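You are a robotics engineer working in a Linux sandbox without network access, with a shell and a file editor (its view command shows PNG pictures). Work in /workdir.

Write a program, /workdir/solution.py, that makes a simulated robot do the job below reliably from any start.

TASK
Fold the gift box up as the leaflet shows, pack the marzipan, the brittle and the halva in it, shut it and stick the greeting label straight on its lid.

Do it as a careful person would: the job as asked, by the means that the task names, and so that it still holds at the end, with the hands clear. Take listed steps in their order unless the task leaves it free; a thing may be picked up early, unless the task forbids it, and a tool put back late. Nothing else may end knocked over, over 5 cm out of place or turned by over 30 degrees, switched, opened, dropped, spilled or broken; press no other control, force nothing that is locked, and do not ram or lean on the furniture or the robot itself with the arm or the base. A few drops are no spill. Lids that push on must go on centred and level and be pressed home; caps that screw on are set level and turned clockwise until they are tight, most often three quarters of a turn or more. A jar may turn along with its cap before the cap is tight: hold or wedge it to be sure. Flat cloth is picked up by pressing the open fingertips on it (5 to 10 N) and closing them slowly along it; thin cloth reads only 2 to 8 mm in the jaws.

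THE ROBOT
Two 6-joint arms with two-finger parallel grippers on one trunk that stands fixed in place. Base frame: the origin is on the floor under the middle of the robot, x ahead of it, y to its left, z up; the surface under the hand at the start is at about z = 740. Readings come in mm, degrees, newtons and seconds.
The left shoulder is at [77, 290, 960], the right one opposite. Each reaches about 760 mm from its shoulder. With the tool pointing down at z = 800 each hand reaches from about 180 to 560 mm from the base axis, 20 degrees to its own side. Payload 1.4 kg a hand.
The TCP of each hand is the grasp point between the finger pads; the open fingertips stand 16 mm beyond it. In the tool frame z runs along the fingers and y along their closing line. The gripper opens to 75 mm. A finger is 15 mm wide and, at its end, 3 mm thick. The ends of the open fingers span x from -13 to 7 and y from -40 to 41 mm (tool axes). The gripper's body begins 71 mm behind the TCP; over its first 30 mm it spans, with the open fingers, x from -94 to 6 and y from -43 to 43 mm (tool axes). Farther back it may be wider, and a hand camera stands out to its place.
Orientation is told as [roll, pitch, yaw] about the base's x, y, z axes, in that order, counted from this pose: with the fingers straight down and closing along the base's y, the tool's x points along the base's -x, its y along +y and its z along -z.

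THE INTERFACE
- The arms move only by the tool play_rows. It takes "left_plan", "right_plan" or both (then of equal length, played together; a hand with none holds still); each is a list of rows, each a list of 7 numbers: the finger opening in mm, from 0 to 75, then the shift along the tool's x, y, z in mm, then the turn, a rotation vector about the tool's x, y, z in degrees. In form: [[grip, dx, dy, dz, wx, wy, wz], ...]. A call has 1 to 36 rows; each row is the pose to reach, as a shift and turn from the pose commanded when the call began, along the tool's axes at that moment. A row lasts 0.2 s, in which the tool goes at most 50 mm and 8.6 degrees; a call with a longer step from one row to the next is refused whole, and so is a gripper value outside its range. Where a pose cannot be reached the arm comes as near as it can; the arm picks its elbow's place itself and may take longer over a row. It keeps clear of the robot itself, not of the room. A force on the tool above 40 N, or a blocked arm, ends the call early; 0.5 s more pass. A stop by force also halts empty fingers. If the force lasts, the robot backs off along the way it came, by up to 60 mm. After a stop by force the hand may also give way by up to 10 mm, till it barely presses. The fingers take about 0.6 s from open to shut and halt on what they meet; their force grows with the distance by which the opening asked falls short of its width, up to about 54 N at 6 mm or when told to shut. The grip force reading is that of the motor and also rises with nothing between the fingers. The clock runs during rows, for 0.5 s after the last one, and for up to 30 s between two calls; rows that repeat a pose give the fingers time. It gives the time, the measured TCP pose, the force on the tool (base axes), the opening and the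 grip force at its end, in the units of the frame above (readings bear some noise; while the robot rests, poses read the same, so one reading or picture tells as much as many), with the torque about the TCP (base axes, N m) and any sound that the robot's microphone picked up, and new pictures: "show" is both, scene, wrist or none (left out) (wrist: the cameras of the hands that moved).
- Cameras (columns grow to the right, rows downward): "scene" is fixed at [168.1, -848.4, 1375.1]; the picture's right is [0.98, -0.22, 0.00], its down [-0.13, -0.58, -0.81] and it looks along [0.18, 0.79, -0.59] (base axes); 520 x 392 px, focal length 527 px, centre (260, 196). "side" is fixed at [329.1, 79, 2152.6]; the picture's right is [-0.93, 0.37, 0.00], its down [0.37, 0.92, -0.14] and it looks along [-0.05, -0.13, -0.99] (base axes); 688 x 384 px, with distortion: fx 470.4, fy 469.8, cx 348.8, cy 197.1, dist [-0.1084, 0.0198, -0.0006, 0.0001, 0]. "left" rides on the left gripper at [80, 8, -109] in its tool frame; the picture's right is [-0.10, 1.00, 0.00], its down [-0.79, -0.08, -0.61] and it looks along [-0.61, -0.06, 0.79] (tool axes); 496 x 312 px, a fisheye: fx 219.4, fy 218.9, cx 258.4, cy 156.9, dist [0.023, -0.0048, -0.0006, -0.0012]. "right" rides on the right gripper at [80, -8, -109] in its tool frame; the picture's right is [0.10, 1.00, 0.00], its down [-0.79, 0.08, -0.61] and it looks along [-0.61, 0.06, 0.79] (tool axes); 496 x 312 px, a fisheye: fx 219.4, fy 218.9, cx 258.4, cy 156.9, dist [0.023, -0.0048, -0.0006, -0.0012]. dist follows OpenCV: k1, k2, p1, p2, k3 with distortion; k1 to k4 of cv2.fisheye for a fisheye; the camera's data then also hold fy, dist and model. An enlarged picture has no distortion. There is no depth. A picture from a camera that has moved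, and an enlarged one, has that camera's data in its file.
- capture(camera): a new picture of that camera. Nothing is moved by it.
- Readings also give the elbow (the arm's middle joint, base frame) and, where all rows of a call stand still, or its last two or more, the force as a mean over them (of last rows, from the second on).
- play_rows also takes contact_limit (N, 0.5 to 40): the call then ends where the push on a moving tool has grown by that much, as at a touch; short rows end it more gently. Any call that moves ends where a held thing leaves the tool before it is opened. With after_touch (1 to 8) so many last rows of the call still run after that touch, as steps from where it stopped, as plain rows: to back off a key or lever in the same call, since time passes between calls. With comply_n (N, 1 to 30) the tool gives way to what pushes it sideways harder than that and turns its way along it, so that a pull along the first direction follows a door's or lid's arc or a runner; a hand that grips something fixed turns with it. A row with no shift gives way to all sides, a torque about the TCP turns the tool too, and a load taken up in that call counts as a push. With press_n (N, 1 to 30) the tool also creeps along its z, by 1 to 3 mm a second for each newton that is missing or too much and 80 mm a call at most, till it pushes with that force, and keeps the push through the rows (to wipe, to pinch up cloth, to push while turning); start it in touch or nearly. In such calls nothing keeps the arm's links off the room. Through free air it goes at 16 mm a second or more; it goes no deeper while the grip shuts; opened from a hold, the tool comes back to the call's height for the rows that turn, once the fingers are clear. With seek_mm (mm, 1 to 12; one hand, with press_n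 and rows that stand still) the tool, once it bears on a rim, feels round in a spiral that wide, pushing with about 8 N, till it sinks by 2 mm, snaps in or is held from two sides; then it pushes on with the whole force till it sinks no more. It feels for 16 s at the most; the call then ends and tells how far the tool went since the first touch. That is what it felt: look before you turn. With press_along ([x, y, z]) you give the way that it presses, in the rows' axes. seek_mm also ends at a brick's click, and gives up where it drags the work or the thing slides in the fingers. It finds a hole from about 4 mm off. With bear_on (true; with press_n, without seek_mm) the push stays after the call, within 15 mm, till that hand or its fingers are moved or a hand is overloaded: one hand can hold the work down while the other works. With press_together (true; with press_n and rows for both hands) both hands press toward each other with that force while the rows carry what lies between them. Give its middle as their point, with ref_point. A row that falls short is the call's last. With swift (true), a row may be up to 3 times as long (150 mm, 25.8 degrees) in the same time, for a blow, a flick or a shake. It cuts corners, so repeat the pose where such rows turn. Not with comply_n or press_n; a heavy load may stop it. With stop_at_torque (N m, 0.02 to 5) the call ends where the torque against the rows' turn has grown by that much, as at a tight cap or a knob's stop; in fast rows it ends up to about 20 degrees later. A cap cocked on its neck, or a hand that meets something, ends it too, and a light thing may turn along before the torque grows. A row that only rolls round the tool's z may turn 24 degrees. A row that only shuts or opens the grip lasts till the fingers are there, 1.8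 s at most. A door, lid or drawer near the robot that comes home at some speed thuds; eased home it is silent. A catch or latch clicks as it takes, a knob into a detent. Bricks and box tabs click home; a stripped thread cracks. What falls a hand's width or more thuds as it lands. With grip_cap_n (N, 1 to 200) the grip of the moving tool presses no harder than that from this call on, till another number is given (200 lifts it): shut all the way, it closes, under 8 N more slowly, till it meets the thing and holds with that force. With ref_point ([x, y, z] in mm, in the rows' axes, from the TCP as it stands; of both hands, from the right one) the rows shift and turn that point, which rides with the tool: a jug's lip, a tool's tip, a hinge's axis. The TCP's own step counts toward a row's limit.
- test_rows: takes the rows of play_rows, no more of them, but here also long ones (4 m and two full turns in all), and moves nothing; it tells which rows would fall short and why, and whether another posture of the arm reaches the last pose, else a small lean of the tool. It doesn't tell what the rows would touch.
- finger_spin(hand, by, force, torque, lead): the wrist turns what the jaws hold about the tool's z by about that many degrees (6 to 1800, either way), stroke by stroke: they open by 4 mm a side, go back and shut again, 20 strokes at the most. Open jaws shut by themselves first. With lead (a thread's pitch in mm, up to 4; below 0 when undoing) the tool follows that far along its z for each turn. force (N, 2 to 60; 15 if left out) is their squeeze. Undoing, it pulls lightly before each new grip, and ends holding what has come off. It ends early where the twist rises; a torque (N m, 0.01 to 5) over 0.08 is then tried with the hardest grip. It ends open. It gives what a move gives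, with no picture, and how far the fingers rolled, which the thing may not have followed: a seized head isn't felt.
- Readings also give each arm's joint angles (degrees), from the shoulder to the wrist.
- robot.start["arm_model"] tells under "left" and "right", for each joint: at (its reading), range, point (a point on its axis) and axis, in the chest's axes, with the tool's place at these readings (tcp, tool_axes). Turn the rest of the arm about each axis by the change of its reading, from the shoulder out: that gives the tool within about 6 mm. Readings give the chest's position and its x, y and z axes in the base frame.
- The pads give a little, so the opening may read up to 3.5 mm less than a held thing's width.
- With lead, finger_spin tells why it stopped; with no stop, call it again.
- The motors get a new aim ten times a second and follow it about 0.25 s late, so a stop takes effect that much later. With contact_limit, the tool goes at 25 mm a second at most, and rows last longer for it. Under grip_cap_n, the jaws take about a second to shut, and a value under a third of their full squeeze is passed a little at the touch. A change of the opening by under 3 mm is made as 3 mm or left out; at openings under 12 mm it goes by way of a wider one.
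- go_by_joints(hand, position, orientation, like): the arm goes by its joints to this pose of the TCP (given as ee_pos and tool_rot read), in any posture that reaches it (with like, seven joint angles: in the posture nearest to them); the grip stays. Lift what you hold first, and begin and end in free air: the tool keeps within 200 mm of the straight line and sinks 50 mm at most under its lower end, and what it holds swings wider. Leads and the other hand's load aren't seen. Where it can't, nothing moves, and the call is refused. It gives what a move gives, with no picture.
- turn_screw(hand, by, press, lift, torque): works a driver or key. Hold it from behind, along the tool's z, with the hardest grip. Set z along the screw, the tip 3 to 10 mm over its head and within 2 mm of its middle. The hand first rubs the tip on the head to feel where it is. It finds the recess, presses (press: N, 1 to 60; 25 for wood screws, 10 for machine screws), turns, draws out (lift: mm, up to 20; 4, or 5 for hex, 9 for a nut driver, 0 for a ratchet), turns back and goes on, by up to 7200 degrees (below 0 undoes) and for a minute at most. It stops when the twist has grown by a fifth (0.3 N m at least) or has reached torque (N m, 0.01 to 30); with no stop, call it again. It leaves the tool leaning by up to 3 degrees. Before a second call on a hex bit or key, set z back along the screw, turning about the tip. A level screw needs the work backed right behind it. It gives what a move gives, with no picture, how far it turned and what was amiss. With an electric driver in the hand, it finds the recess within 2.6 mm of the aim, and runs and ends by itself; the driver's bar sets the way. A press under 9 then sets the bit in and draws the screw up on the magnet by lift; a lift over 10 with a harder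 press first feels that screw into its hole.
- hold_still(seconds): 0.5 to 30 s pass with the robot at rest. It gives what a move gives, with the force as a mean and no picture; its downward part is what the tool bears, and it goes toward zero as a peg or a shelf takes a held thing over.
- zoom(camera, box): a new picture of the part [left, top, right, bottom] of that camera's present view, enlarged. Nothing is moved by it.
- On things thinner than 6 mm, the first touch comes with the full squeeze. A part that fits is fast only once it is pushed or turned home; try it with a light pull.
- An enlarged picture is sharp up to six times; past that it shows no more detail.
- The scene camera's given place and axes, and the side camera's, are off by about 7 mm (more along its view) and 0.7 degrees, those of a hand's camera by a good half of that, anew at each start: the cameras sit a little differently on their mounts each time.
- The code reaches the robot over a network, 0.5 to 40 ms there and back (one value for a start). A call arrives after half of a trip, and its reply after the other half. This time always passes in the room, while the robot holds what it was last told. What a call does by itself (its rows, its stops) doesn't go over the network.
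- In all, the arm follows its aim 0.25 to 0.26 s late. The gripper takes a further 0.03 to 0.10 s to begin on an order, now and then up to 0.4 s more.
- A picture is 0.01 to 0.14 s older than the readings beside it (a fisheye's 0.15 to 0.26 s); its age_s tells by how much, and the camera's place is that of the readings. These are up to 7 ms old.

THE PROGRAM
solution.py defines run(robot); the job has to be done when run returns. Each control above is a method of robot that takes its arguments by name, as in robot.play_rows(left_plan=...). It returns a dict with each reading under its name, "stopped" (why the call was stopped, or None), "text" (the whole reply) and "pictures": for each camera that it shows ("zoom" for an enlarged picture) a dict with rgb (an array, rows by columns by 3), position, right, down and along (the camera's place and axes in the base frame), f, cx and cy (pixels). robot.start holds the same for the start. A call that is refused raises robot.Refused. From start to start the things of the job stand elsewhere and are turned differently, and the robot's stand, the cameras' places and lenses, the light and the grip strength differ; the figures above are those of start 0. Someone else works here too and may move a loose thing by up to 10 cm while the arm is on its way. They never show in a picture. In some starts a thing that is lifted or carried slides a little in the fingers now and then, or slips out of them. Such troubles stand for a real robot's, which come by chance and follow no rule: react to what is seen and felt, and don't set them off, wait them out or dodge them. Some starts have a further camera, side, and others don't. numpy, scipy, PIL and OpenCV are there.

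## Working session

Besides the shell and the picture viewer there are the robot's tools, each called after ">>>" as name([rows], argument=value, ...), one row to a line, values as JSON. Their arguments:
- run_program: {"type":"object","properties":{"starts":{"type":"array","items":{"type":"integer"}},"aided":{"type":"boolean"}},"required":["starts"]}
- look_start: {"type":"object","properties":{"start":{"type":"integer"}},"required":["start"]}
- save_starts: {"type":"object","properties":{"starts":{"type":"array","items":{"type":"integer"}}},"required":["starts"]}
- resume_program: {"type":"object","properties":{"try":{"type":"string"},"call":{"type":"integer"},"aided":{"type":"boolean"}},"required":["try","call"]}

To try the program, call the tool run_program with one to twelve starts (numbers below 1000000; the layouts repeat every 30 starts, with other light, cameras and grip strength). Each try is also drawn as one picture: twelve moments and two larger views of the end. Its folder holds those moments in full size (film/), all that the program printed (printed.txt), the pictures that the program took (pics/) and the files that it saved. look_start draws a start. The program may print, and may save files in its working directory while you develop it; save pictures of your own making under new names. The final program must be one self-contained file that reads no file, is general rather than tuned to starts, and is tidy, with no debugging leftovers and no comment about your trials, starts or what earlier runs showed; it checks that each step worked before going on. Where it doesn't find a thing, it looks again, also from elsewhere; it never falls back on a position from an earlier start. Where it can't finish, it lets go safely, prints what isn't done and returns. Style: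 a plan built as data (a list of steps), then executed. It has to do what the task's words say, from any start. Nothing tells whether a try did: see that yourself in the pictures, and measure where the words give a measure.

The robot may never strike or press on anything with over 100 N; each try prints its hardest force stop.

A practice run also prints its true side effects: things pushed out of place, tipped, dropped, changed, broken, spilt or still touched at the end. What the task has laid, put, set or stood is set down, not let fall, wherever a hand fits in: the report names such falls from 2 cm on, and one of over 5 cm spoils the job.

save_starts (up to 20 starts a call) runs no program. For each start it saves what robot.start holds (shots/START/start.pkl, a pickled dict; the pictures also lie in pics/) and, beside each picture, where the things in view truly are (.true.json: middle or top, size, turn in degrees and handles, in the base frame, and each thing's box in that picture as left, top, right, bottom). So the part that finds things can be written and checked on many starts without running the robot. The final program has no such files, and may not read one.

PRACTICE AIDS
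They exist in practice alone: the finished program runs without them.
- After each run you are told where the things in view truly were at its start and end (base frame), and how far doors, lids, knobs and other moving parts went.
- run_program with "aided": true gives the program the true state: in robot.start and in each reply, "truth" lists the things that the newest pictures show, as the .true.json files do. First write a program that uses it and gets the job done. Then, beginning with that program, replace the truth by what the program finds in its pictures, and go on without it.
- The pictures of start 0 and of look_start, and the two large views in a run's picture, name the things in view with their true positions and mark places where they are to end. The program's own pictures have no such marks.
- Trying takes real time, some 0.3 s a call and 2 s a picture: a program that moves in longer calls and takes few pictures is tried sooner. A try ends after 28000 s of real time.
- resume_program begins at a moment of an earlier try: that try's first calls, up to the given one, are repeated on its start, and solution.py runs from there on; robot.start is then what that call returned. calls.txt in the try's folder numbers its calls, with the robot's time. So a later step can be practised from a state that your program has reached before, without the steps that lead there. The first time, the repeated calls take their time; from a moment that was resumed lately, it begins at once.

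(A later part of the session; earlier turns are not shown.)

```bash
cd /workdir; cat dev/mot.py dev/core.py
```

```text
H=('left','right')
DEAD=np.array([.34,1.2,.93,.74,.72,.62])
LASH=np.array([.18,.08,.05,.08,.08,.16])
STIFF=np.radians([75,70,70,10,10,10.])
FLEX=np.array([0,.02,.01,.6,.38,.3])
TIP=np.array([1.,0,16])
def grav(K,q):
    T,p,a=K.chain(q)
    tau=np.zeros(6)
    for c,m,l in (((p[1]+p[2])/2,1.5,2),((p[2]+p[3])/2,1.,3),(p[4],.8,5),(tf(T,[-40,0,-110]),1.,6)):
        tau[:l]+=np.sum(a[:l]*np.cross((c-p[:l])/1000,[0,0,-9.8*m]),1)
    return tau
class Arm:
    def __init__(s,h,r,model):
        s.h=h; s.K=Kin(model); s.off=np.zeros(6); s.mount=np.zeros(6); s.dead=DEAD.copy()
        s.q=joints(r,h); s.read(r); s.qc=s.q.copy(); s.cmd=s.K.fk(s.q); s.grip=min(75,r[h+'_finger_gap']); s.goal=s.pose(); s.load=np.zeros(6)
    def read(s,r):
        s.q=s.K.ik(pose(r,s.h),joints(r,s.h))[0]; s.gap=r[s.h+'_finger_gap']
    def lag(s): return np.clip((s.qc-s.load-s.q)/(.7*s.dead),-1,1) if hasattr(s,'load') else np.zeros(6)
    def bend(s,q,lag): return s.off+FLEX*grav(s.K,q)-LASH*lag
    def pose(s): return s.K.fk(s.q+s.bend(s.q,s.lag()))
    def camera(s,p): return s.pose()@inv(s.K.fk(s.q))@camT(p)@delta(s.mount)
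    def force(s):
        J=s.K.jac(s.q)[1]; J[:3]*=180/np.pi/1000
        return np.linalg.solve(J.T,(s.qc-s.q)*STIFF)[:3]
    def rows(s,way):
        warned=0; out=[]; q=s.q.copy(); lag=s.lag(); last=s.cmd; g0=s.grip
        for T,g,F in way:
            qt,err=s.K.ik(T,q+s.off,spare=3.5)
            if err>1 and not warned: warned=1; print('unreachable',s.h,T[:3,3],R2rpy(T[:3,:3]),qt,err)
            if err>12: raise Trouble('the %s hand cannot reach its work'%s.h)
            qn=qt-s.bend(qt,0)
            lag=np.clip(lag+(qn+LASH*lag-q)/.15,-1,1)
            q=qn+LASH*lag
            _,p,a=s.K.chain(q)
            load=np.sum(a*np.cross((tf(T,TIP)-p)/1000,F),1)/STIFF
            qc=np.clip(q+lag*s.dead+load,s.K.rng[:,0]+.3,s.K.rng[:,1]-.3)
            out.append((s.K.fk(qc),g,qc,load))
        return out
def step_size(A,B): return max(np.linalg.norm(A[:3,3]-B[:3,3])/49,np.linalg.norm(logR(A[:3,:3].T@B[:3,:3]))/8.4)
class Bot:
    carrying=False
    def __init__(s,robot):
        s.robot=robot; s.r=robot.start; s.heard=[]
        s.arm={h:Arm(h,s.r,s.r['arm_model'][h]) for h in H}
    def take(s,r):
        s.r=r; s.heard+=re.findall(r'\w+',str(r.get('heard','')))
        for a in s.arm.values(): a.read(r)
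        return r
    def jump(s,h,T):
        a=s.arm[h]; q,_=a.K.ik(T,[25,30,90,60,90,25]); q=q-a.bend(q,0); C=a.K.fk(q)
        s.take(s.robot.go_by_joints(hand=h,position=[float(v) for v in C[:3,3]],orientation=[float(v) for v in R2rpy(C[:3,:3])]))
        a.cmd=C; a.qc=q; a.goal=T; a.load=np.zeros(6); a.lost=False
    def play(s,ways,**kw):
        n=max(len(v) for v in ways.values())
        rows={h:s.arm[h].rows(v+[v[-1]]*(n-len(v))) for h,v in ways.items()}
        source=[]; fine={h:[] for h in rows}; last={h:s.arm[h].cmd for h in rows}
        for i in range(n):
            m=int(np.ceil(max(1e-3,*(step_size(last[h],rows[h][i][0]) for h in rows))))
            for h in rows:
                fine[h]+=[(interp(last[h],rows[h][i][0],(k+1)/m),)+rows[h][i][1:] for k in range(m)]; last[h]=rows[h][i][0]
            source+=[i]*m
        n=len(fine[h])
        for k in range(0,n,36):
            plans={}
            for h,v in fine.items():
                I=inv(s.arm[h].cmd)
                plans[h+'_plan']=[[float(np.clip(g,0,75))]+[float(x) for x in np.r_[(I@T)[:3,3],logR((I@T)[:3,:3])]] for T,g,_,_ in v[k:k+36]]
            s.take(s.robot.play_rows(**plans,**{**kw,**({} if k+36>=n else {'show':'none'})}))
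            for h,v in fine.items():
                a=s.arm[h]; a.cmd,a.grip,a.qc,a.load=v[k:k+36][-1]; a.goal=ways[h][-1][0]
            for k_,v_ in s.r.items():
                if 'out of reach' in k_: print('SHORT',k_[:5],v_[:90],s.arm[k_[:5].strip('_ ')].goal[:3,3]); s.arm[k_[:5].strip('_ ')].lost=True
            if s.r['stopped']:
                print('STOP',s.r['stopped'])
                kept={h:[(a.goal,a.grip,getattr(a,'F',np.zeros(3)))] for h,a in s.arm.items()}
                for a in s.arm.values(): a.qc=a.q.copy(); a.cmd=a.K.fk(a.q); a.load=np.zeros(6)
                if 'left the tool' in s.r['stopped'] and not s.carrying:
                    done=source[min(n-1,k+int(re.search(r'row (\d+)',s.r['stopped'])[1])-1)]
                    return s.play({**kept,**{h:v[min(done,len(v)-1):] for h,v in ways.items()}},**kw)
                for a in s.arm.values(): a.goal=a.pose(); a.F=np.zeros(3)
                raise Trouble(s.r['stopped'])
        return s.r
    def move(s,mm=20,deg=5,hold=0,kw={},**tg):
        """each target: pose or (pose, grip[, force])"""
        legs={}
        for h,Ts in tg.items():
            if not isinstance(Ts,list): Ts=[Ts]
            a=s.arm[h]; A=a.goal; g0=a.grip; F0=getattr(a,'F',np.zeros(3)); v=[]
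            for T in Ts:
                T=T if isinstance(T,tuple) else (T,)
                B=T[0]; g1=T[1] if len(T)>1 and T[1] is not None else g0; F1=np.array(T[2],float) if len(T)>2 else np.zeros(3)
                n=int(max(1,np.ceil(np.linalg.norm(A[:3,3]-B[:3,3])/mm),np.ceil(np.linalg.norm(logR(A[:3,:3].T@B[:3,:3]))/deg),np.ceil(np.linalg.norm(F1-F0)/3)))
                v+=[(interp(A,B,t),g0+(g1-g0)*t,F0+(F1-F0)*t) for t in np.arange(1,n+1)/n]
                A,g0,F0=B,g1,F1
            legs[h]=v+[v[-1]]*hold; a.F=F0
        return s.play(legs,**kw)
    def err(s,h):
        a=s.arm[h]; return tf(a.pose(),TIP)-tf(a.goal,TIP)
    def settle(s,*hs,tol=1.2,tries=3):
        for _ in range(tries):
            todo=[h for h in hs if np.linalg.norm(s.err(h))>tol]
            if not todo: break
            for h in todo:
                a=s.arm[h]; qt,_=a.K.ik(a.goal,a.q); e=qt-(a.q+a.bend(a.q,a.lag())); lead=a.qc-a.q
                J=a.K.jac(a.q)[1]
                big=np.abs(e)*np.linalg.norm(J[:3],axis=0)>.35*tol
                qc=np.where(~big,a.qc,np.where(lead*e>0,a.qc+e+np.sign(e)*np.maximum(0,.8*a.dead-np.abs(lead)),a.q+e+np.sign(e)*.85*a.dead))
                a.next=qc
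            plans={}
            for h in todo:
                a=s.arm[h]; T=a.K.fk(a.next); D=inv(a.cmd)@T
                plans[h+'_plan']=[[float(a.grip)]+[float(x)*t for x in np.r_[D[:3,3],logR(D[:3,:3])]] for t in (.5,1)]
                a.cmd=T; a.qc=a.next
            s.take(s.robot.play_rows(**plans))
def at(p,R,pt=TIP): return T_(R,np.asarray(p,float)-R@np.asarray(pt,float))
S=dict(left=1,right=-1); LR=dict(left='L',right='R'); OTHER=dict(left='right',right='left')
OPEN=75; TABLE=740.; CARD_Z=741.5
CREASE=.0138
class Trouble(Exception):
    """A step did not go as planned."""
def sincos(a): return np.sin(np.radians(a)),np.cos(np.radians(a))
def axes(z,x):
    z=np.array(z,float)/np.linalg.norm(z); x=np.array(x,float); x=x-z*(x@z); x/=np.linalg.norm(x)
    return np.stack([x,np.cross(z,x),z],1)
def hand(h,lean,pitch=0,yaw=0):
    """Tool axes: leaning outward, pitched (below 0 the fingers point ahead), and turned so that the camera goes outward."""
    return Rx(-S[h]*lean)@Ry(pitch)@Rz(-S[h]*yaw)@R0
def up(T,z): return planar(0,0,0,z)@T
def back_off(T,d): return T@planar(0,0,0,-d)
def yaw_of(T): return np.degrees(np.arctan2(T[1,0],T[0,0]))
def finger_points(gap):
    z=np.linspace(15,-50,27); edge=np.interp(-z,[-15,-6,15,30,40,43],[-4,-14,-35,-55,-75,-94]); thick=np.interp(-z,[-15,0,12,30,50],[3,5.3,7.6,15,24])
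    P=np.vstack([np.c_[edge,0*z+3,z],np.c_[0*z+6,thick,z]])+[0,gap/2,0]
    return np.vstack([P,P*[1,-1,1]])
def touch(F,panel,R,spot,side=-1,gap=0):
    """The tool's pose with its tip at a spot of a panel and the fingers just touching the outer (-1) or inner (1) face."""
    T=at([*spot,0],F[:3,:3].T@R); P=tf(T,finger_points(gap))
    T[2,3]+=side*(HALF_T-(P[outside(panel,P)<.5,2]*side).min())
    return F@T
class Core:
    def __init__(s,robot):
        s.robot=robot; s.bot=Bot(robot); s.arm=s.bot.arm; s.B=planar(350,-30,0,CARD_Z); s.ang={n:0. for n in NAMES}
        s.frame={}; s.holding=set(); s.error=(8,3.5)
    def move(s,**k): return s.bot.move(**k)
    def view(s,camera):
        p=s.robot.capture(camera=camera)['pictures'][camera]; hands=[(a.pose(),a.gap,h==camera) for h,a in s.arm.items()]
        if camera not in H: return View(p,camT(p),hands,None,(8,.8))
        a=s.arm[camera]; return View(p,a.camera(p),hands,tf(a.pose(),TIP),s.error)
    def look(s,*hs,scan={},moved=None,must=True):
        """Finds the box afresh with these hands' cameras; scan: hinges that have been worked, with the range they may be in."""
        views=[s.view(h) for h in hs]; moved=moved or ((3,3,1) if s.holding else (10,10,3))
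        spread={n:2. for n in NAMES if s.ang[n]>5}; spread.update({n:12. for n in scan})
        def fit(B,reaches):
            f=Fit(views,B,s.ang).refine(spread,moved,reaches)
            for n,(low,high) in scan.items(): f.scan(n,low,high)
            return f.refine({**spread,**{n:5. for n in scan}},(3,3,1),(6,4,2.5)) if scan else f
        f=fit(s.B,(14,8,5,3,2.5))
        if f.share<.8 and must:
            f=max([f]+[fit(B,(20,12,8,5,3,2.5)) for B in search(views,s.B,s.ang,24 if s.holding else 120,10 if s.holding else 35,3)],key=Fit.score)
        s.seen(hs,f)
        if not f.sound():
            if must: raise Trouble('the box is not to be made out')
            return f
        s.frame={h:E@inv(s.B)@f.B for h,E in s.frame.items()}|{h:E@f.B for h,E in zip(hs,f.shifts)}; s.B,s.ang=f.B,f.ang
        return f
    def seen(s,hs,f): pass
    def home_pose(s,h): return s.B@at([-25,S[h]*160,185],hand(h,15,0,75))
    def home(s,*hs,grip=OPEN): s.move(mm=35,deg=7,hold=2,**{h:(s.home_pose(h),grip) for h in hs})
    def park(s,h): s.move(mm=35,deg=7,**{h:s.B@at([-25,S[h]*215,190],hand(h,15,0,60))})
    def survey(s,**scan):
        free=[h for h in H if h not in s.holding]; s.home(*free)
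        return s.look(*free,scan=scan)
    def aim(s,grip=0,**poses):
        """Goes to these poses (box frame, the last near the work) and measures there how the box lies for each hand."""
        s.move(mm=35,deg=7,hold=2,**{h:[(s.frame[h]@T,grip) for T in Ts] for h,Ts in poses.items()})
        s.look(*poses,must=False)
    def hold(s,h,spot,R,force=11,gap=0):
        """Pins the card to the table with the fingertips."""
        T=at([*spot,HALF_T],R)
        if h in s.holding: s.holding.remove(h); s.move(mm=25,**{h:[s.arm[h].goal]})
        else: s.move(mm=35,deg=7,**{h:(s.frame[h]@up(T,110),gap)})
        s.aim(gap,**{h:[up(T,30)]}); T=s.frame[h]@T
        s.move(mm=8,hold=1,**{h:[(up(T,10),gap),(T,gap),(T,gap,[0,0,-force])]}); s.holding.add(h)
    def let_go(s,h):
        if h in s.holding:
            T=s.arm[h].goal; s.holding.remove(h); gap=s.arm[h].grip or 30*(s.arm[h].gap>1)
            s.move(mm=25,kw=dict(grip_cap_n=200),**{h:[T,(T,gap),(T,gap),back_off(T,15),up(back_off(T,70),50)]})
    def stroke(s,h,panel,keys,spot,side=-1,push=1.,gap=0):
        """Waypoints (box frame) that swing a panel through keys of (angle, lean, pitch, yaw), with the force its crease takes."""
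        keys=np.c_[keys,np.broadcast_to(spot,(len(keys),2))]; p=PANELS[panel]; way=[]; width=np.ptp(p['poly']@p['axis'][:2])
        for t in np.linspace(0,len(keys)-1,int(np.abs(np.diff(keys[:,0])).sum()/9)+2):
            a,*turn,x,y=[np.interp(t,range(len(keys)),k) for k in keys.T]; F=frames({**s.ang,panel:a})[panel]
            radius=np.linalg.norm(np.cross([x,y,0]-p['piv'],p['axis'])); bend=max(0,min(a-s.ang[panel],max(.45*a,15))) if side<0 else -15
            way.append((touch(F,panel,hand(h,*turn),(x,y),side,gap),gap,F[:3,2]*push*CREASE*width*bend/radius))
        return way
    def follow(s,ways,**k):
        return s.move(**{'mm':10,**k},**{h:[(s.frame[h]@w[0],w[1],s.frame[h][:3,:3]@(w[2] if len(w)>2 else np.zeros(3))) for w in way] for h,way in ways.items()})
    def gripping(s,what,*hs):
        if min(s.arm[h].gap for h in hs)<.8: raise Trouble(what+' is not in the jaws')
    def wait(s,seconds): s.bot.take(s.robot.hold_still(seconds=seconds))
    # ---- finding the blank and calibrating the arms on it
    def find_blank(s):
        views=[s.view(c) for c in s.robot.start['pictures']]
        fits=[Fit(views,B,s.ang).refine({},(15,15,5),(24,16,10,6,4,2.5)) for B in search(views,planar(350,-30,0,CARD_Z),s.ang,220,45,2)]
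        f=max(fits,key=Fit.score)
        if not f.sound(): raise Trouble('the blank is not to be made out')
        s.B=f.B; s.frame={h:s.B for h in H}
    def calibrate(s):
        """Looks at the flat blank from several postures and fits each arm's joint offsets and camera mount."""
        x,y=np.clip(s.B[0,3]+50,340,420),s.B[1,3]*.7; shots={h:[] for h in H}
        s.move(mm=35,deg=7,**{h:T_(a.pose()[:3,:3],np.r_[a.pose()[:2,3],max(a.pose()[2,3],950)]) for h,a in s.arm.items()})
        for dx,dy,z,*turn in ((-20,150,930,10,0,0),(20,120,870,0,-25,-20),(-30,170,860,48,5,0),(30,180,875,30,-25,25),(-40,150,885,20,-5,85),(10,165,845,20,0,10)):
            s.move(mm=35,deg=7,hold=3,**{h:(T_(hand(h,*turn),[x+dx,y+S[h]*dy,z]),OPEN) for h in H})
            for h,a in s.arm.items():
                v=s.view(h); f=Fit([v],s.B,s.ang).refine({},(.01,.01,.01),(26,18,12,8,5,3,2.5))
                if f.sound(): shots[h].append((a.q.copy(),a.bend(a.q,a.lag())-a.off,inv(a.K.fk(a.q))@camT(v.p),inv(f.shifts[0]@s.B)@v.C,np.abs(a.qc-a.q),v.p))
        if min(map(len,shots.values()))<4: raise Trouble('too few views of the blank')
        mounts={h:fit_mount([t[5] for t in shots[h]],shots[h][0][2],OPEN) for h in H}
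        def misses(x):
            out=[]
            for h,own in zip(H,x[3:].reshape(2,12)):
                out.append(np.linalg.cholesky(mounts[h][1]).T@(own[6:]-mounts[h][0]))
                for q,bend,X,C,_,_ in shots[h]:
                    model=s.arm[h].K.fk(q+bend+own[:6]); true=s.B@planar(*x[:3])@C@inv(X@delta(own[6:]))
                    out.append(np.r_[tf(true,TIP)-tf(model,TIP),logR(true[:3,:3]@model[:3,:3].T)*4])
            return np.ravel(out)*2
        own=np.r_[1/np.array([1,1.2,1.2,2,1.5,2]),np.zeros(6)]
        x,r,_=robust_fit(misses,np.r_[np.zeros(9),mounts['left'][0],np.zeros(6),mounts['right'][0]],2,3,np.r_[1/6,1/6,1,own,own])
        if np.percentile(np.abs(r),90)>14: raise Trouble('the views of the blank disagree')
        for h,own in zip(H,x[3:].reshape(2,12)):
            a=s.arm[h]; a.off,a.mount=own[:6],own[6:]; a.goal=a.pose(); a.dead=(DEAD+np.median([t[4] for t in shots[h]],0))/2
        s.B=s.B@planar(*x[:3]); s.frame={h:s.B for h in H}; s.error=(4,1.2); s.cal=(x,np.percentile(np.abs(r),90)/2)
```

```bash
cd /workdir; cat dev/fold.py dev/side.py dev/place.py dev/steps.py
```

```text
def prising(length,start,squeeze,top):
    """The way of a pad that lifts a flap by its edge: distance from the hinge, height, squeeze, and press on the table."""
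    edge=length*sincos(start)[1]-2; way=[(edge,0,0,4),(edge,0,squeeze,4),(edge,0,squeeze,4),(edge,0,squeeze,0)]
    for a in np.linspace(start,top,9)[1:]:
        below=max(length*sincos(start)[0],np.interp(a,(22,55),(0,15)))
        way.append((length*sincos(a)[1]-2,length*sincos(a)[0]-below,squeeze*np.interp(a,(0,45,65),(1,.7,.1)),0))
    return way
class Fold(Placing):
    def pads(s,x,way,lean=14,**k):
        """Moves both outer finger pads alike; way: (y, z, squeeze, press). Returns where the pads are in the box frame."""
        pad={h:[1,S[h]*OPEN/2,15] for h in H}
        s.follow({h:[(at([x,S[h]*y,z+s.floor[h]],hand(h,lean),pad[h]),OPEN,[0,-S[h]*f,-fz]) for y,z,f,fz in way] for h in H},**k)
        return {h:tf(inv(s.frame[h])@s.arm[h].pose(),pad[h]) for h in H}
    def prise(s,x,root,length,top=40):
        """Lifts two opposite flaps off the table by squeezing their edges between the hands' pads."""
        edge=root+length; s.floor={h:0 for h in H}
        s.aim(OPEN,**{h:[at([x,S[h]*(edge+12),z],hand(h,14),[1,S[h]*OPEN/2,15]) for z in (90,28)] for h in H})
        p=s.pads(x,[(edge+12,12,0,0),(edge+12,-1.5,0,0),(edge+12,-1.5,0,4)],hold=1); s.floor={h:p[h][2]+1.5 for h in H}
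        s.pads(x,[(edge-2,-1.5,0,4),(edge-2,-1.5,9,4)],mm=5,hold=1)
        arc=[(root+length*sincos(a)[1]-2,length*sincos(a)[0]-3,9*(1-a/70),0) for a in (6,12,20,30,top)]
        s.pads(x,[(edge-2,-1.5,9,0)]+arc,mm=5,hold=10)
        s.pads(x,[(arc[-1][0]+4,arc[-1][1]-6,0,0),(edge+12,20,0,0)],mm=12,hold=2)
    def ear_grip(s,h,wall,ear=58,slant=38,out=32,along=38,side=0):
        """The tool's pose (box frame) with a back ear between the pads, the fingers slanted in the ear's plane."""
        u,w=np.array([0,S[h],0.]),np.array([1,0,0.]); si,co=sincos(slant); name='earB'+LR[h]
        return frames({'back':wall,name:ear})[name]@at([XW+along,S[h]*(YEAR+out),side],axes(-(co*u+si*w),si*u-co*w),[1,0,15])
    def prise_back_ears(s):
        s.survey(); s.prise(88,YEAR,56.8); s.ang.update(earBL=16,earBR=16); s.look(*H,scan=dict(earBL=(0,40),earBR=(0,40)))
    def raise_back(s):
        """Takes the back wall by both ears, stands it up and carries the blank to the working place by it."""
        arc=[(YEAR+56.8*sincos(a)[1],56.8*sincos(a)[0]-15,0,0) for a in (22,30,40,50,58)]
        s.pads(88,[(YEAR+63,4,0,0)]+arc,mm=8,hold=1)
        def first(h,wall,out=32): return s.ear_grip(h,wall,58,0,out,28)
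        s.follow({h:[(first(h,0,38),14),(first(h,0),14),(first(h,0),0)] for h in H},hold=2); s.gripping('an ear',*H)
        start={h:up(s.frame[h],-2) for h in H}; way=inv(s.B)@s.place
        def carried(h,t): return start[h]@interp(np.eye(4),way,t)
        s.move(mm=10,hold=2,**{h:[(carried(h,.5*(a/48)**2)@first(h,a),0) for a in (8,16,24,32,40,48)] for h in H})
        for h in H:
            a,b=carried(h,.5)@first(h,48),carried(h,.5)@s.ear_grip(h,48)
            s.move(mm=10,hold=2,**{h:[(a,16),(b,16),(b,16),(b,0)]}); s.gripping('an ear',h)
        s.move(mm=10,hold=2,**{h:[(carried(h,.5+.5*t)@s.ear_grip(h,48+38*t),0) for t in (.2,.4,.6,.8,1)] for h in H})
        s.B=s.place; s.frame={h:carried(h,1) for h in H}; s.ang.update(back=86,earBL=58,earBR=58)
    def crease_back(s):
        """The left hand clamps its ear flat, the right pushes the other flat; then the left folds the wall far over, so that it stays upright."""
        def flat(wall,out=33,along=40,side=0): return s.ear_grip('left',wall,0,62,out,along,side)@planar(0,0,180)
        def aside(h,y=180,z=110): return at([0,S[h]*y,z],hand(h,28,-10,-10))
        def release(h):
            s.holding={OTHER[h]}; s.ang['earB'+LR[h]]=34
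            s.follow({h:[(s.ear_grip(h,86),26),(s.ear_grip(h,86),26),(s.ear_grip(h,86,out=70,along=70),26),(aside(h),OPEN)]},mm=20,deg=7,hold=3)
            s.look(h,scan={'back':(60,100),'earB'+LR[h]:(15,60)},moved=(15,15,5))
        release('left'); wall=s.ang['back']; s.ang['earBL']=2
        s.follow({'left':[(flat(wall,75,85,18),OPEN),(flat(wall,62,55,18),OPEN),(flat(wall,33,34,16),OPEN)]},mm=14,deg=7,hold=1)
        s.follow({'left':[(flat(wall,33,34,16*t),max(10,OPEN*t)) for t in (.7,.4,.1,0)]+[(flat(wall),10),(flat(wall),0)]},mm=8,hold=3); s.gripping('the ear','left')
        release('right'); way=s.stroke('right','earBR',[(s.ang['earBR']+22,8,-36,90),(-4,8,-36,90)],(XW+28,-YEAR-40),1)
        s.follow({'right':[(up(way[0][0],70),0)]},mm=25,deg=7); s.follow({'right':[way[0][:2]]+way}); s.wait(5)
        s.follow({'right':[way[0][:2],(up(way[0][0],70),0),(at([-20,-250,160],hand('right',15,0,60)),0)]},mm=25,deg=7)
        s.follow({'left':[(flat(a),0) for a in (95,105,115,125,135,143)]},hold=1); s.wait(8)
        s.follow({'left':[(flat(a),0) for a in (130,115,100,87)]+[(flat(87),60),(flat(87,side=12),60),(flat(87,70,80,12),60),(aside('left',z=140),OPEN)]},mm=15,deg=7)
        s.holding=set(); s.ang.update(back=80,earBL=8,earBR=10); s.survey(back=(0,100),earBL=(0,60),earBR=(0,60),lid=(0,40))
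    def lift_front(s):
        """Prises the front wall off the table with a finger pad, while the left hand pins the base right behind it."""
        h='right'; gap=46; s.hold('left',(19,12),hand('left',41,-6,90),14)
        def pad(r,z,f=0,fz=0,y=-48): return at([-XW-r,y,z],hand(h,0,-18,90),[1,gap/2,15]),gap,[f,.35*f,-fz]
        s.aim(gap,right=[pad(74,90,y=-110)[0],pad(74,28)[0]])
        for _ in range(3):
            s.follow({h:[pad(74,12),pad(74,-1.5),pad(74,-1.5,0,4)]},hold=1); floor=max(-3,tf(inv(s.frame[h])@s.arm[h].pose(),[1,gap/2,15])[2])
            s.follow({h:[pad(r,floor+z,f,fz) for r,z,f,fz in prising(62.4,s.ang['front'],7,68)]},mm=6,hold=12); s.peek('lifted'); print(s.state(['front']),s.bot.err(h))
            s.follow({h:[pad(50,32),pad(76,30)]},hold=3); s.look(h,scan=dict(front=(0,60)))
            if s.ang['front']>24: return
        raise Trouble('the front wall did not lift')
    def crease_front(s):
        h='right'; way=s.stroke(h,'front',[(s.ang['front']+5,14,-28,90),(90,32,-22,75),(115,38,-18,45),(146,40,-15,20)],(-XW-46,-28))
        s.follow({h:[(up(back_off(way[0][0],8),-6)@planar(0,22,0),0)]+way+[(*way[-1][:2],way[-1][2]*1.6)]})
        s.wait(8)
        s.follow({h:[w[:2] for w in way[::-2][:4]]+[(at((-100,-40,60),hand(h,28,-18,80)),0),(at((-90,-90,120),hand(h,20,-5,80)),0)]},mm=18)
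        s.let_go('left'); s.ang.update(front=80); s.survey(front=(0,100),earFR=(0,40))
        if s.ang['front']<70: raise Trouble('the front wall does not stand')
    def crease_ear(s,h,wall):
        """Swings an ear far in, stroking it downward so that its wall stays upright. A finger of the other hand keeps the wall from tipping inward."""
        ear='ear'+wall+LR[h]; sign=1 if wall=='B' else -1; keys=EAR_KEYS[wall]; spots=[(sign*(XW+z),S[h]*(YEAR+42)) for z in (26,28,22,10)]
        if h in s.holding: s.let_go(h); s.home(h)
        s.hold(OTHER[h],(sign*5,-S[h]*45),hand(OTHER[h],25,0,90),14,OPEN)
        way=s.stroke(h,ear,[(s.ang[ear]-15,*keys[0][1:])]+keys[1:],spots); first=way[0][0]
        if wall=='B':
            s.aim(**{h:[at((10,S[h]*190,z),hand(h,45,-15)) for z in (120,75)]}); way=[(at((82,S[h]*172,54),hand(h,45,-4)),0)]+way
        else: s.aim(**{h:[back_off(first,90),back_off(first,45)]})
        s.follow({h:way}); s.wait(6)
        leave=s.stroke(h,ear,[keys[3],keys[2],(62,*keys[2][1:])],[spots[3],spots[3],spots[2]])
        s.follow({h:[w[:2] for w in leave]+[(back_off(leave[-1][0],80),0)]},mm=18)
        s.ang[ear]=80; s.survey(**{ear:(0,100)})
EAR_KEYS=dict(F=[(0,14,-18,90),(45,22,-18,70),(95,40,-10,35),(147,48,-6,20)],B=[(0,45,0,0),(45,48,-6,0),(95,48,-24,0),(149,42,-44,0)])
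ROOT=(YTOP+YIN)/2
def side_angles(h,outer,fold):
    top=np.interp(fold,(0,65,90),(0,25,90)); return {'outer'+LR[h]:outer,'top'+LR[h]:top,'inner'+LR[h]:2*fold-top}
def on_flap(h,outer,fold,r=42,off=0):
    """Distance from the middle and height of a spot on the outside of a side flap's inner wall, r from its crease."""
    p=tf(frames(side_angles(h,outer,fold))['inner'+LR[h]],[0,S[h]*(YIN+r),-HALF_T-off])
    return abs(p[1]),p[2]
class Sides(Fold):
    def flap(s,h): return s.ang['outer'+LR[h]],(s.ang['top'+LR[h]]+s.ang['inner'+LR[h]])/2
    def lift_side(s,h):
        """Prises up a side flap's edge, then takes hold of it and raises the flap, while the other hand pins the base."""
        gap=40; n=LR[h]
        if h in s.holding: s.let_go(h); s.home(h)
        s.hold(OTHER[h],(0,-S[h]*42),hand(OTHER[h],24,0,90),16,56)
        def pad(u,z,f=0,fz=0,lean=14,pitch=0,gap=gap): return at([-8,S[h]*u,z],hand(h,lean,pitch),[1,S[h]*gap/2,15]),gap,[0,-S[h]*f,-fz]
        s.aim(gap,**{h:[pad(240,110)[0],pad(240,30)[0]]})
        s.follow({h:[pad(240,12),pad(240,-1.5),pad(240,-1.5,0,4)]},hold=1); floor=max(-3,tf(inv(s.frame[h])@s.arm[h].pose(),[1,S[h]*gap/2,15])[2])
        if floor>8: raise Trouble('the finger does not get down beside the flap')
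        way=[pad(ROOT+r,floor+z,f,fz) for r,z,f,fz in prising(63.7,0,7,68)]
        s.follow({h:way+[pad(ROOT+18,42,1,0,10,-12),pad(ROOT+6,42,1,0,6,-24),pad(ROOT-8,40,1,0,0,-25,30)]},mm=6); s.wait(2)
        def grip(outer,gap=0): return pad(YW+68*sincos(outer)[1]+2+gap/4,68*sincos(outer)[0]+34,0,0,0,-25,gap)
        s.follow({h:[grip(0,14),grip(0)]},hold=2,kw=dict(grip_cap_n=20)); s.gripping('the side flap',h)
        s.follow({h:[grip(a) for a in (15,30,45,58,68)]}); s.wait(3)
        s.follow({h:[grip(55),grip(42),grip(42,36),grip(42,36),(up(grip(42,36)[0],55),36)]},mm=18,kw=dict(grip_cap_n=200))
        s.follow({h:[(at([-60,S[h]*170,135],hand(h,10,-25)),OPEN)]},mm=25,hold=3)
        s.ang.update(side_angles(h,38,22)); s.look(h,must=False); s.ang.update(side_angles(h,38,22))
    def hold_back_wall(s,h):
        """Takes this side's back ear and sets it down on the base, so that the back wall stands upright."""
        def grip(wall): return frames({'back':wall})['back']@inv(frames({'back':90})['back'])@at([20,S[h]*97,20],hand(h,0,-36))
        s.let_go(h); first=grip(s.ang['back']); s.aim(40,**{h:[back_off(first,110),back_off(first,65)]})
        s.follow({h:[(first,40),(first,0)]},hold=2,kw=dict(grip_cap_n=25)); s.gripping('the ear',h)
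        s.follow({h:[(grip(80),0),(grip(90),0),(grip(90),0,[0,0,-7])]},hold=1); s.holding.add(h); s.ang['back']=90
    def jaws(s,h,upper,lower,force=(0,0),x=-4):
        """A waypoint with the two fingertips at these places (distance from the middle, height), pushing inward and down."""
        out,rise=lower[0]-upper[0],upper[1]-lower[1]; gap=np.hypot(out,rise)
        return at([x,S[h]*upper[0],upper[1]],hand(h,np.degrees(np.arctan2(rise,out)),-27),[1,-S[h]*gap/2,15]),gap,[0,-S[h]*force[0],-force[1]]
    def roll_side(s,h):
        """Stands a side's outer wall up with the lower finger, and folds the inner wall over the ears with the upper."""
        def cradle(outer,fold,height,off=0):
            upper=on_flap(h,outer,fold,42,off); return s.jaws(h,upper,(max(YW+4,upper[0]+40),height))
        a,b=s.flap(h); first=cradle(a,min(b,39),on_flap(h,a,b,42,18)[1]-35,18)
        s.aim(first[1],**{h:[up(first[0],50),first[0]]})
        way=[cradle(*k) for k in ((56,28,50),(72,28,46),(86,28,43))]
        way+=[s.jaws(h,*k) for k in (((68,80),(101,38),(0,1)),((64,64),(100,30),(0,2)),((61,48),(101,25),(0,2)),((66,32),(101,22),(-1,1)),((78,22),(101,20),(-1,0)))]
        T=at([-4,S[h]*95,19],hand(h,0,-27)); s.bot.heard.clear()
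        s.follow({h:way},mm=7); s.follow({h:[(T,16),(T,0)]},hold=6,kw=dict(grip_cap_n=30)); s.wait(2)
        if not 6<s.arm[h].gap<13: raise Trouble('the side wall is not folded over the ears')
        s.ang.update({'outer'+LR[h]:90,'top'+LR[h]:87,'inner'+LR[h]:92,'earF'+LR[h]:90,'earB'+LR[h]:90})
    def lock_side(s,h):
        """Unless the tabs have clicked, the other hand stops the inner wall at its foot, and this one presses them into their slots."""
        o=OTHER[h]; T=s.arm[h].goal
        if s.bot.heard.count('click')>1:
            s.holding.add(h); s.let_go(h); s.let_go(o); s.ang.update(front=88,back=88); s.survey(); return
        s.move(mm=8,hold=3,**{h:[(T,16),(T,16),(up(T,24),16),(up(T,24),0)]}); s.let_go(o); s.holding={h}; s.ang.update({'top'+LR[h]:65,'inner'+LR[h]:115})
        def stop(u,z,f=0,gap=12,x=-20): return at([x,S[h]*(u-8),z-9],hand(o,50,-17),[1,-S[h]*gap/2,15]),gap,[0,S[h]*f/10,-f]
        def top(u,z,gap=0,f=0): return at([-4,S[h]*u,z],hand(h,0,-27)),gap,[0,0,-f]
        s.aim(12,**{o:[stop(-60,140,x=-55)[0],stop(30,85)[0],stop(50,45)[0]]})
        s.follow({o:[stop(72,18),stop(87,15),stop(87,11),stop(87,11,10)]},mm=6,hold=2); s.holding={o}
        s.follow({h:[top(98,44,18),top(98,44,18),top(98,80,18),top(97,82)]},hold=2,kw=dict(grip_cap_n=200))
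        s.follow({o:[stop(87,11,10,21)]},hold=2); s.look(h,must=False)
        s.follow({h:[top(93.5,67),top(93.5,67,0,4)]},mm=5,hold=1)
        for f,gap in ((14,25),(17,29),(20,33),(22,37)):
            s.follow({h:[top(93.5,65,0,f)]},hold=2); s.follow({o:[stop(87,11,10,gap)]},hold=3)
            if s.bot.heard.count('click')>1: break
        s.wait(.5); s.holding=set()
        s.follow({h:[top(93.5,66),top(93.5,90),top(150,150)],o:[stop(87,11,0,gap),stop(70,22),stop(30,85),stop(-60,140,x=-55)]},mm=15)
        if 'click' not in s.bot.heard: raise Trouble('the tabs did not click')
        s.ang.update({'top'+LR[h]:87,'inner'+LR[h]:92,'front':88,'back':88}); s.survey()
SIZE=dict(marzipan=(100,32,18),brittle=(75,42,17),halva=(60,46,18))
def rectangle(T,length,width): return tf(T,[(x,y,0) for x in np.linspace(-length/2,length/2,13) for y in np.linspace(-width/2,width/2,13) if length/2 in(x,-x) or width/2 in(y,-y)])
# The room that the work takes beside the box, clear of each neighbour: from x, to x, out to y (box frame).
FLAPS=dict(feeder=[(-63,63,232)],board=[(-63,63,232)])
ROOM=dict(
    walls=dict(feeder=[(-63,63,232),(-130,170,235)],board=[(-63,63,232)]),
    right=dict(feeder=[(-16,88,278)],board=[(-63,63,232)]),
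    left=dict(feeder=[(-150,150,170)],board=[(-63,63,232),(-16,10,246)],sweets=[(-40,45,262)]))
class Placing(Core):
    def clearance(s,places,room):
        near=dict(feeder=np.vstack([rectangle(s.label,85,60),rectangle(s.label@planar(40,0,0),120,118)]),board=rectangle(s.board,250,130),
                  sweets=np.vstack([rectangle(T,*SIZE[n][:2]) for n,T in s.sweets.items()]))
        least=np.full(len(places),99.); si,co=sincos(places[:,2:])
        for name,spans in room.items():
            dx,dy=near[name][:,0]-places[:,:1],near[name][:,1]-places[:,1:2]; x,y=co*dx+si*dy,np.abs(co*dy-si*dx)
            for x0,x1,out in spans:
                a,b=np.maximum(x0-x,x-x1),y-out; least=np.minimum(least,np.where((a>0)&(b>0),np.hypot(a,b),np.maximum(a,b)).min(1))
        return least
    def best_place(s,work,low,high):
        """Where to put the box, with x between low and high, so that the work has room; None if it has that already."""
        now=np.array([*s.B[:2,3],yaw_of(s.B)])
        places=np.array([now]+[(x,y,a) for x in np.arange(low,high+1,10) for y in range(-140,101,10) for a in range(-20,21,5)])
        x,y,a=places.T; cost=3*np.maximum(0,28-s.clearance(places,ROOM[work]))+np.abs(a)*.6+np.abs(y)*.1+(x-low)*.2+np.abs(x-np.clip(x,low-8,high+8))*5
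        cost[0]-=14; best=np.argmin(cost)
        return planar(*places[best],CARD_Z) if best else None
    def slide_box(s,work,low,high):
        """Takes the box by its front wall and slides it to where the next work has room."""
        place=s.best_place(work,low,high)
        if place is None: return
        print('   to',ints([*place[:2,3],yaw_of(place)]))
        h='right' if place[1,3]+s.B[1,3]<0 else 'left'
        for g in H: s.let_go(g)
        s.survey(); s.park(OTHER[h]); wall=88
        def grip(depth): return frames({'front':wall})['front']@at([-XL+depth,S[h]*42,0],Ry(-90)@hand(h,15,0,90))
        s.aim(30,**{h:[grip(-70),grip(-20)]}); s.follow({h:[(grip(24),30),(grip(24),0)]},hold=2,kw=dict(grip_cap_n=25)); s.gripping('the front wall',h)
        s.frame={g:E@inv(s.B)@place for g,E in s.frame.items()}; s.B=place
        s.follow({h:[(grip(24),0)]},mm=12,deg=3,hold=2); s.follow({h:[(grip(24),30)]*3+[(grip(-60),30)]},mm=20,kw=dict(grip_cap_n=200)); s.survey()
class Job(Sides):
    def choose_place(s):
        T=s.robot.things; left=min(T[n]['centre'][1] for n in ('marzipan','brittle','halva'))-70; right=T['greeting label']['centre'][1]+70
        s.place=planar(415,np.clip((left+right)/2+10,-90,60),0,CARD_Z)
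STEPS=[('find_blank',),('calibrate',),('choose_place',),('prise_back_ears',),('raise_back',),('crease_back',),('lift_front',),('crease_front',),
 ('crease_ear','right','F'),('crease_ear','right','B'),('crease_ear','left','F'),('crease_ear','left','B'),
 ('slide_box','right',370,420),('lift_side','right'),('hold_back_wall','left'),('roll_side','right'),('lock_side','right'),('slide_box','left',350,420),('lift_side','left'),('roll_side','left'),('lock_side','left')]
```

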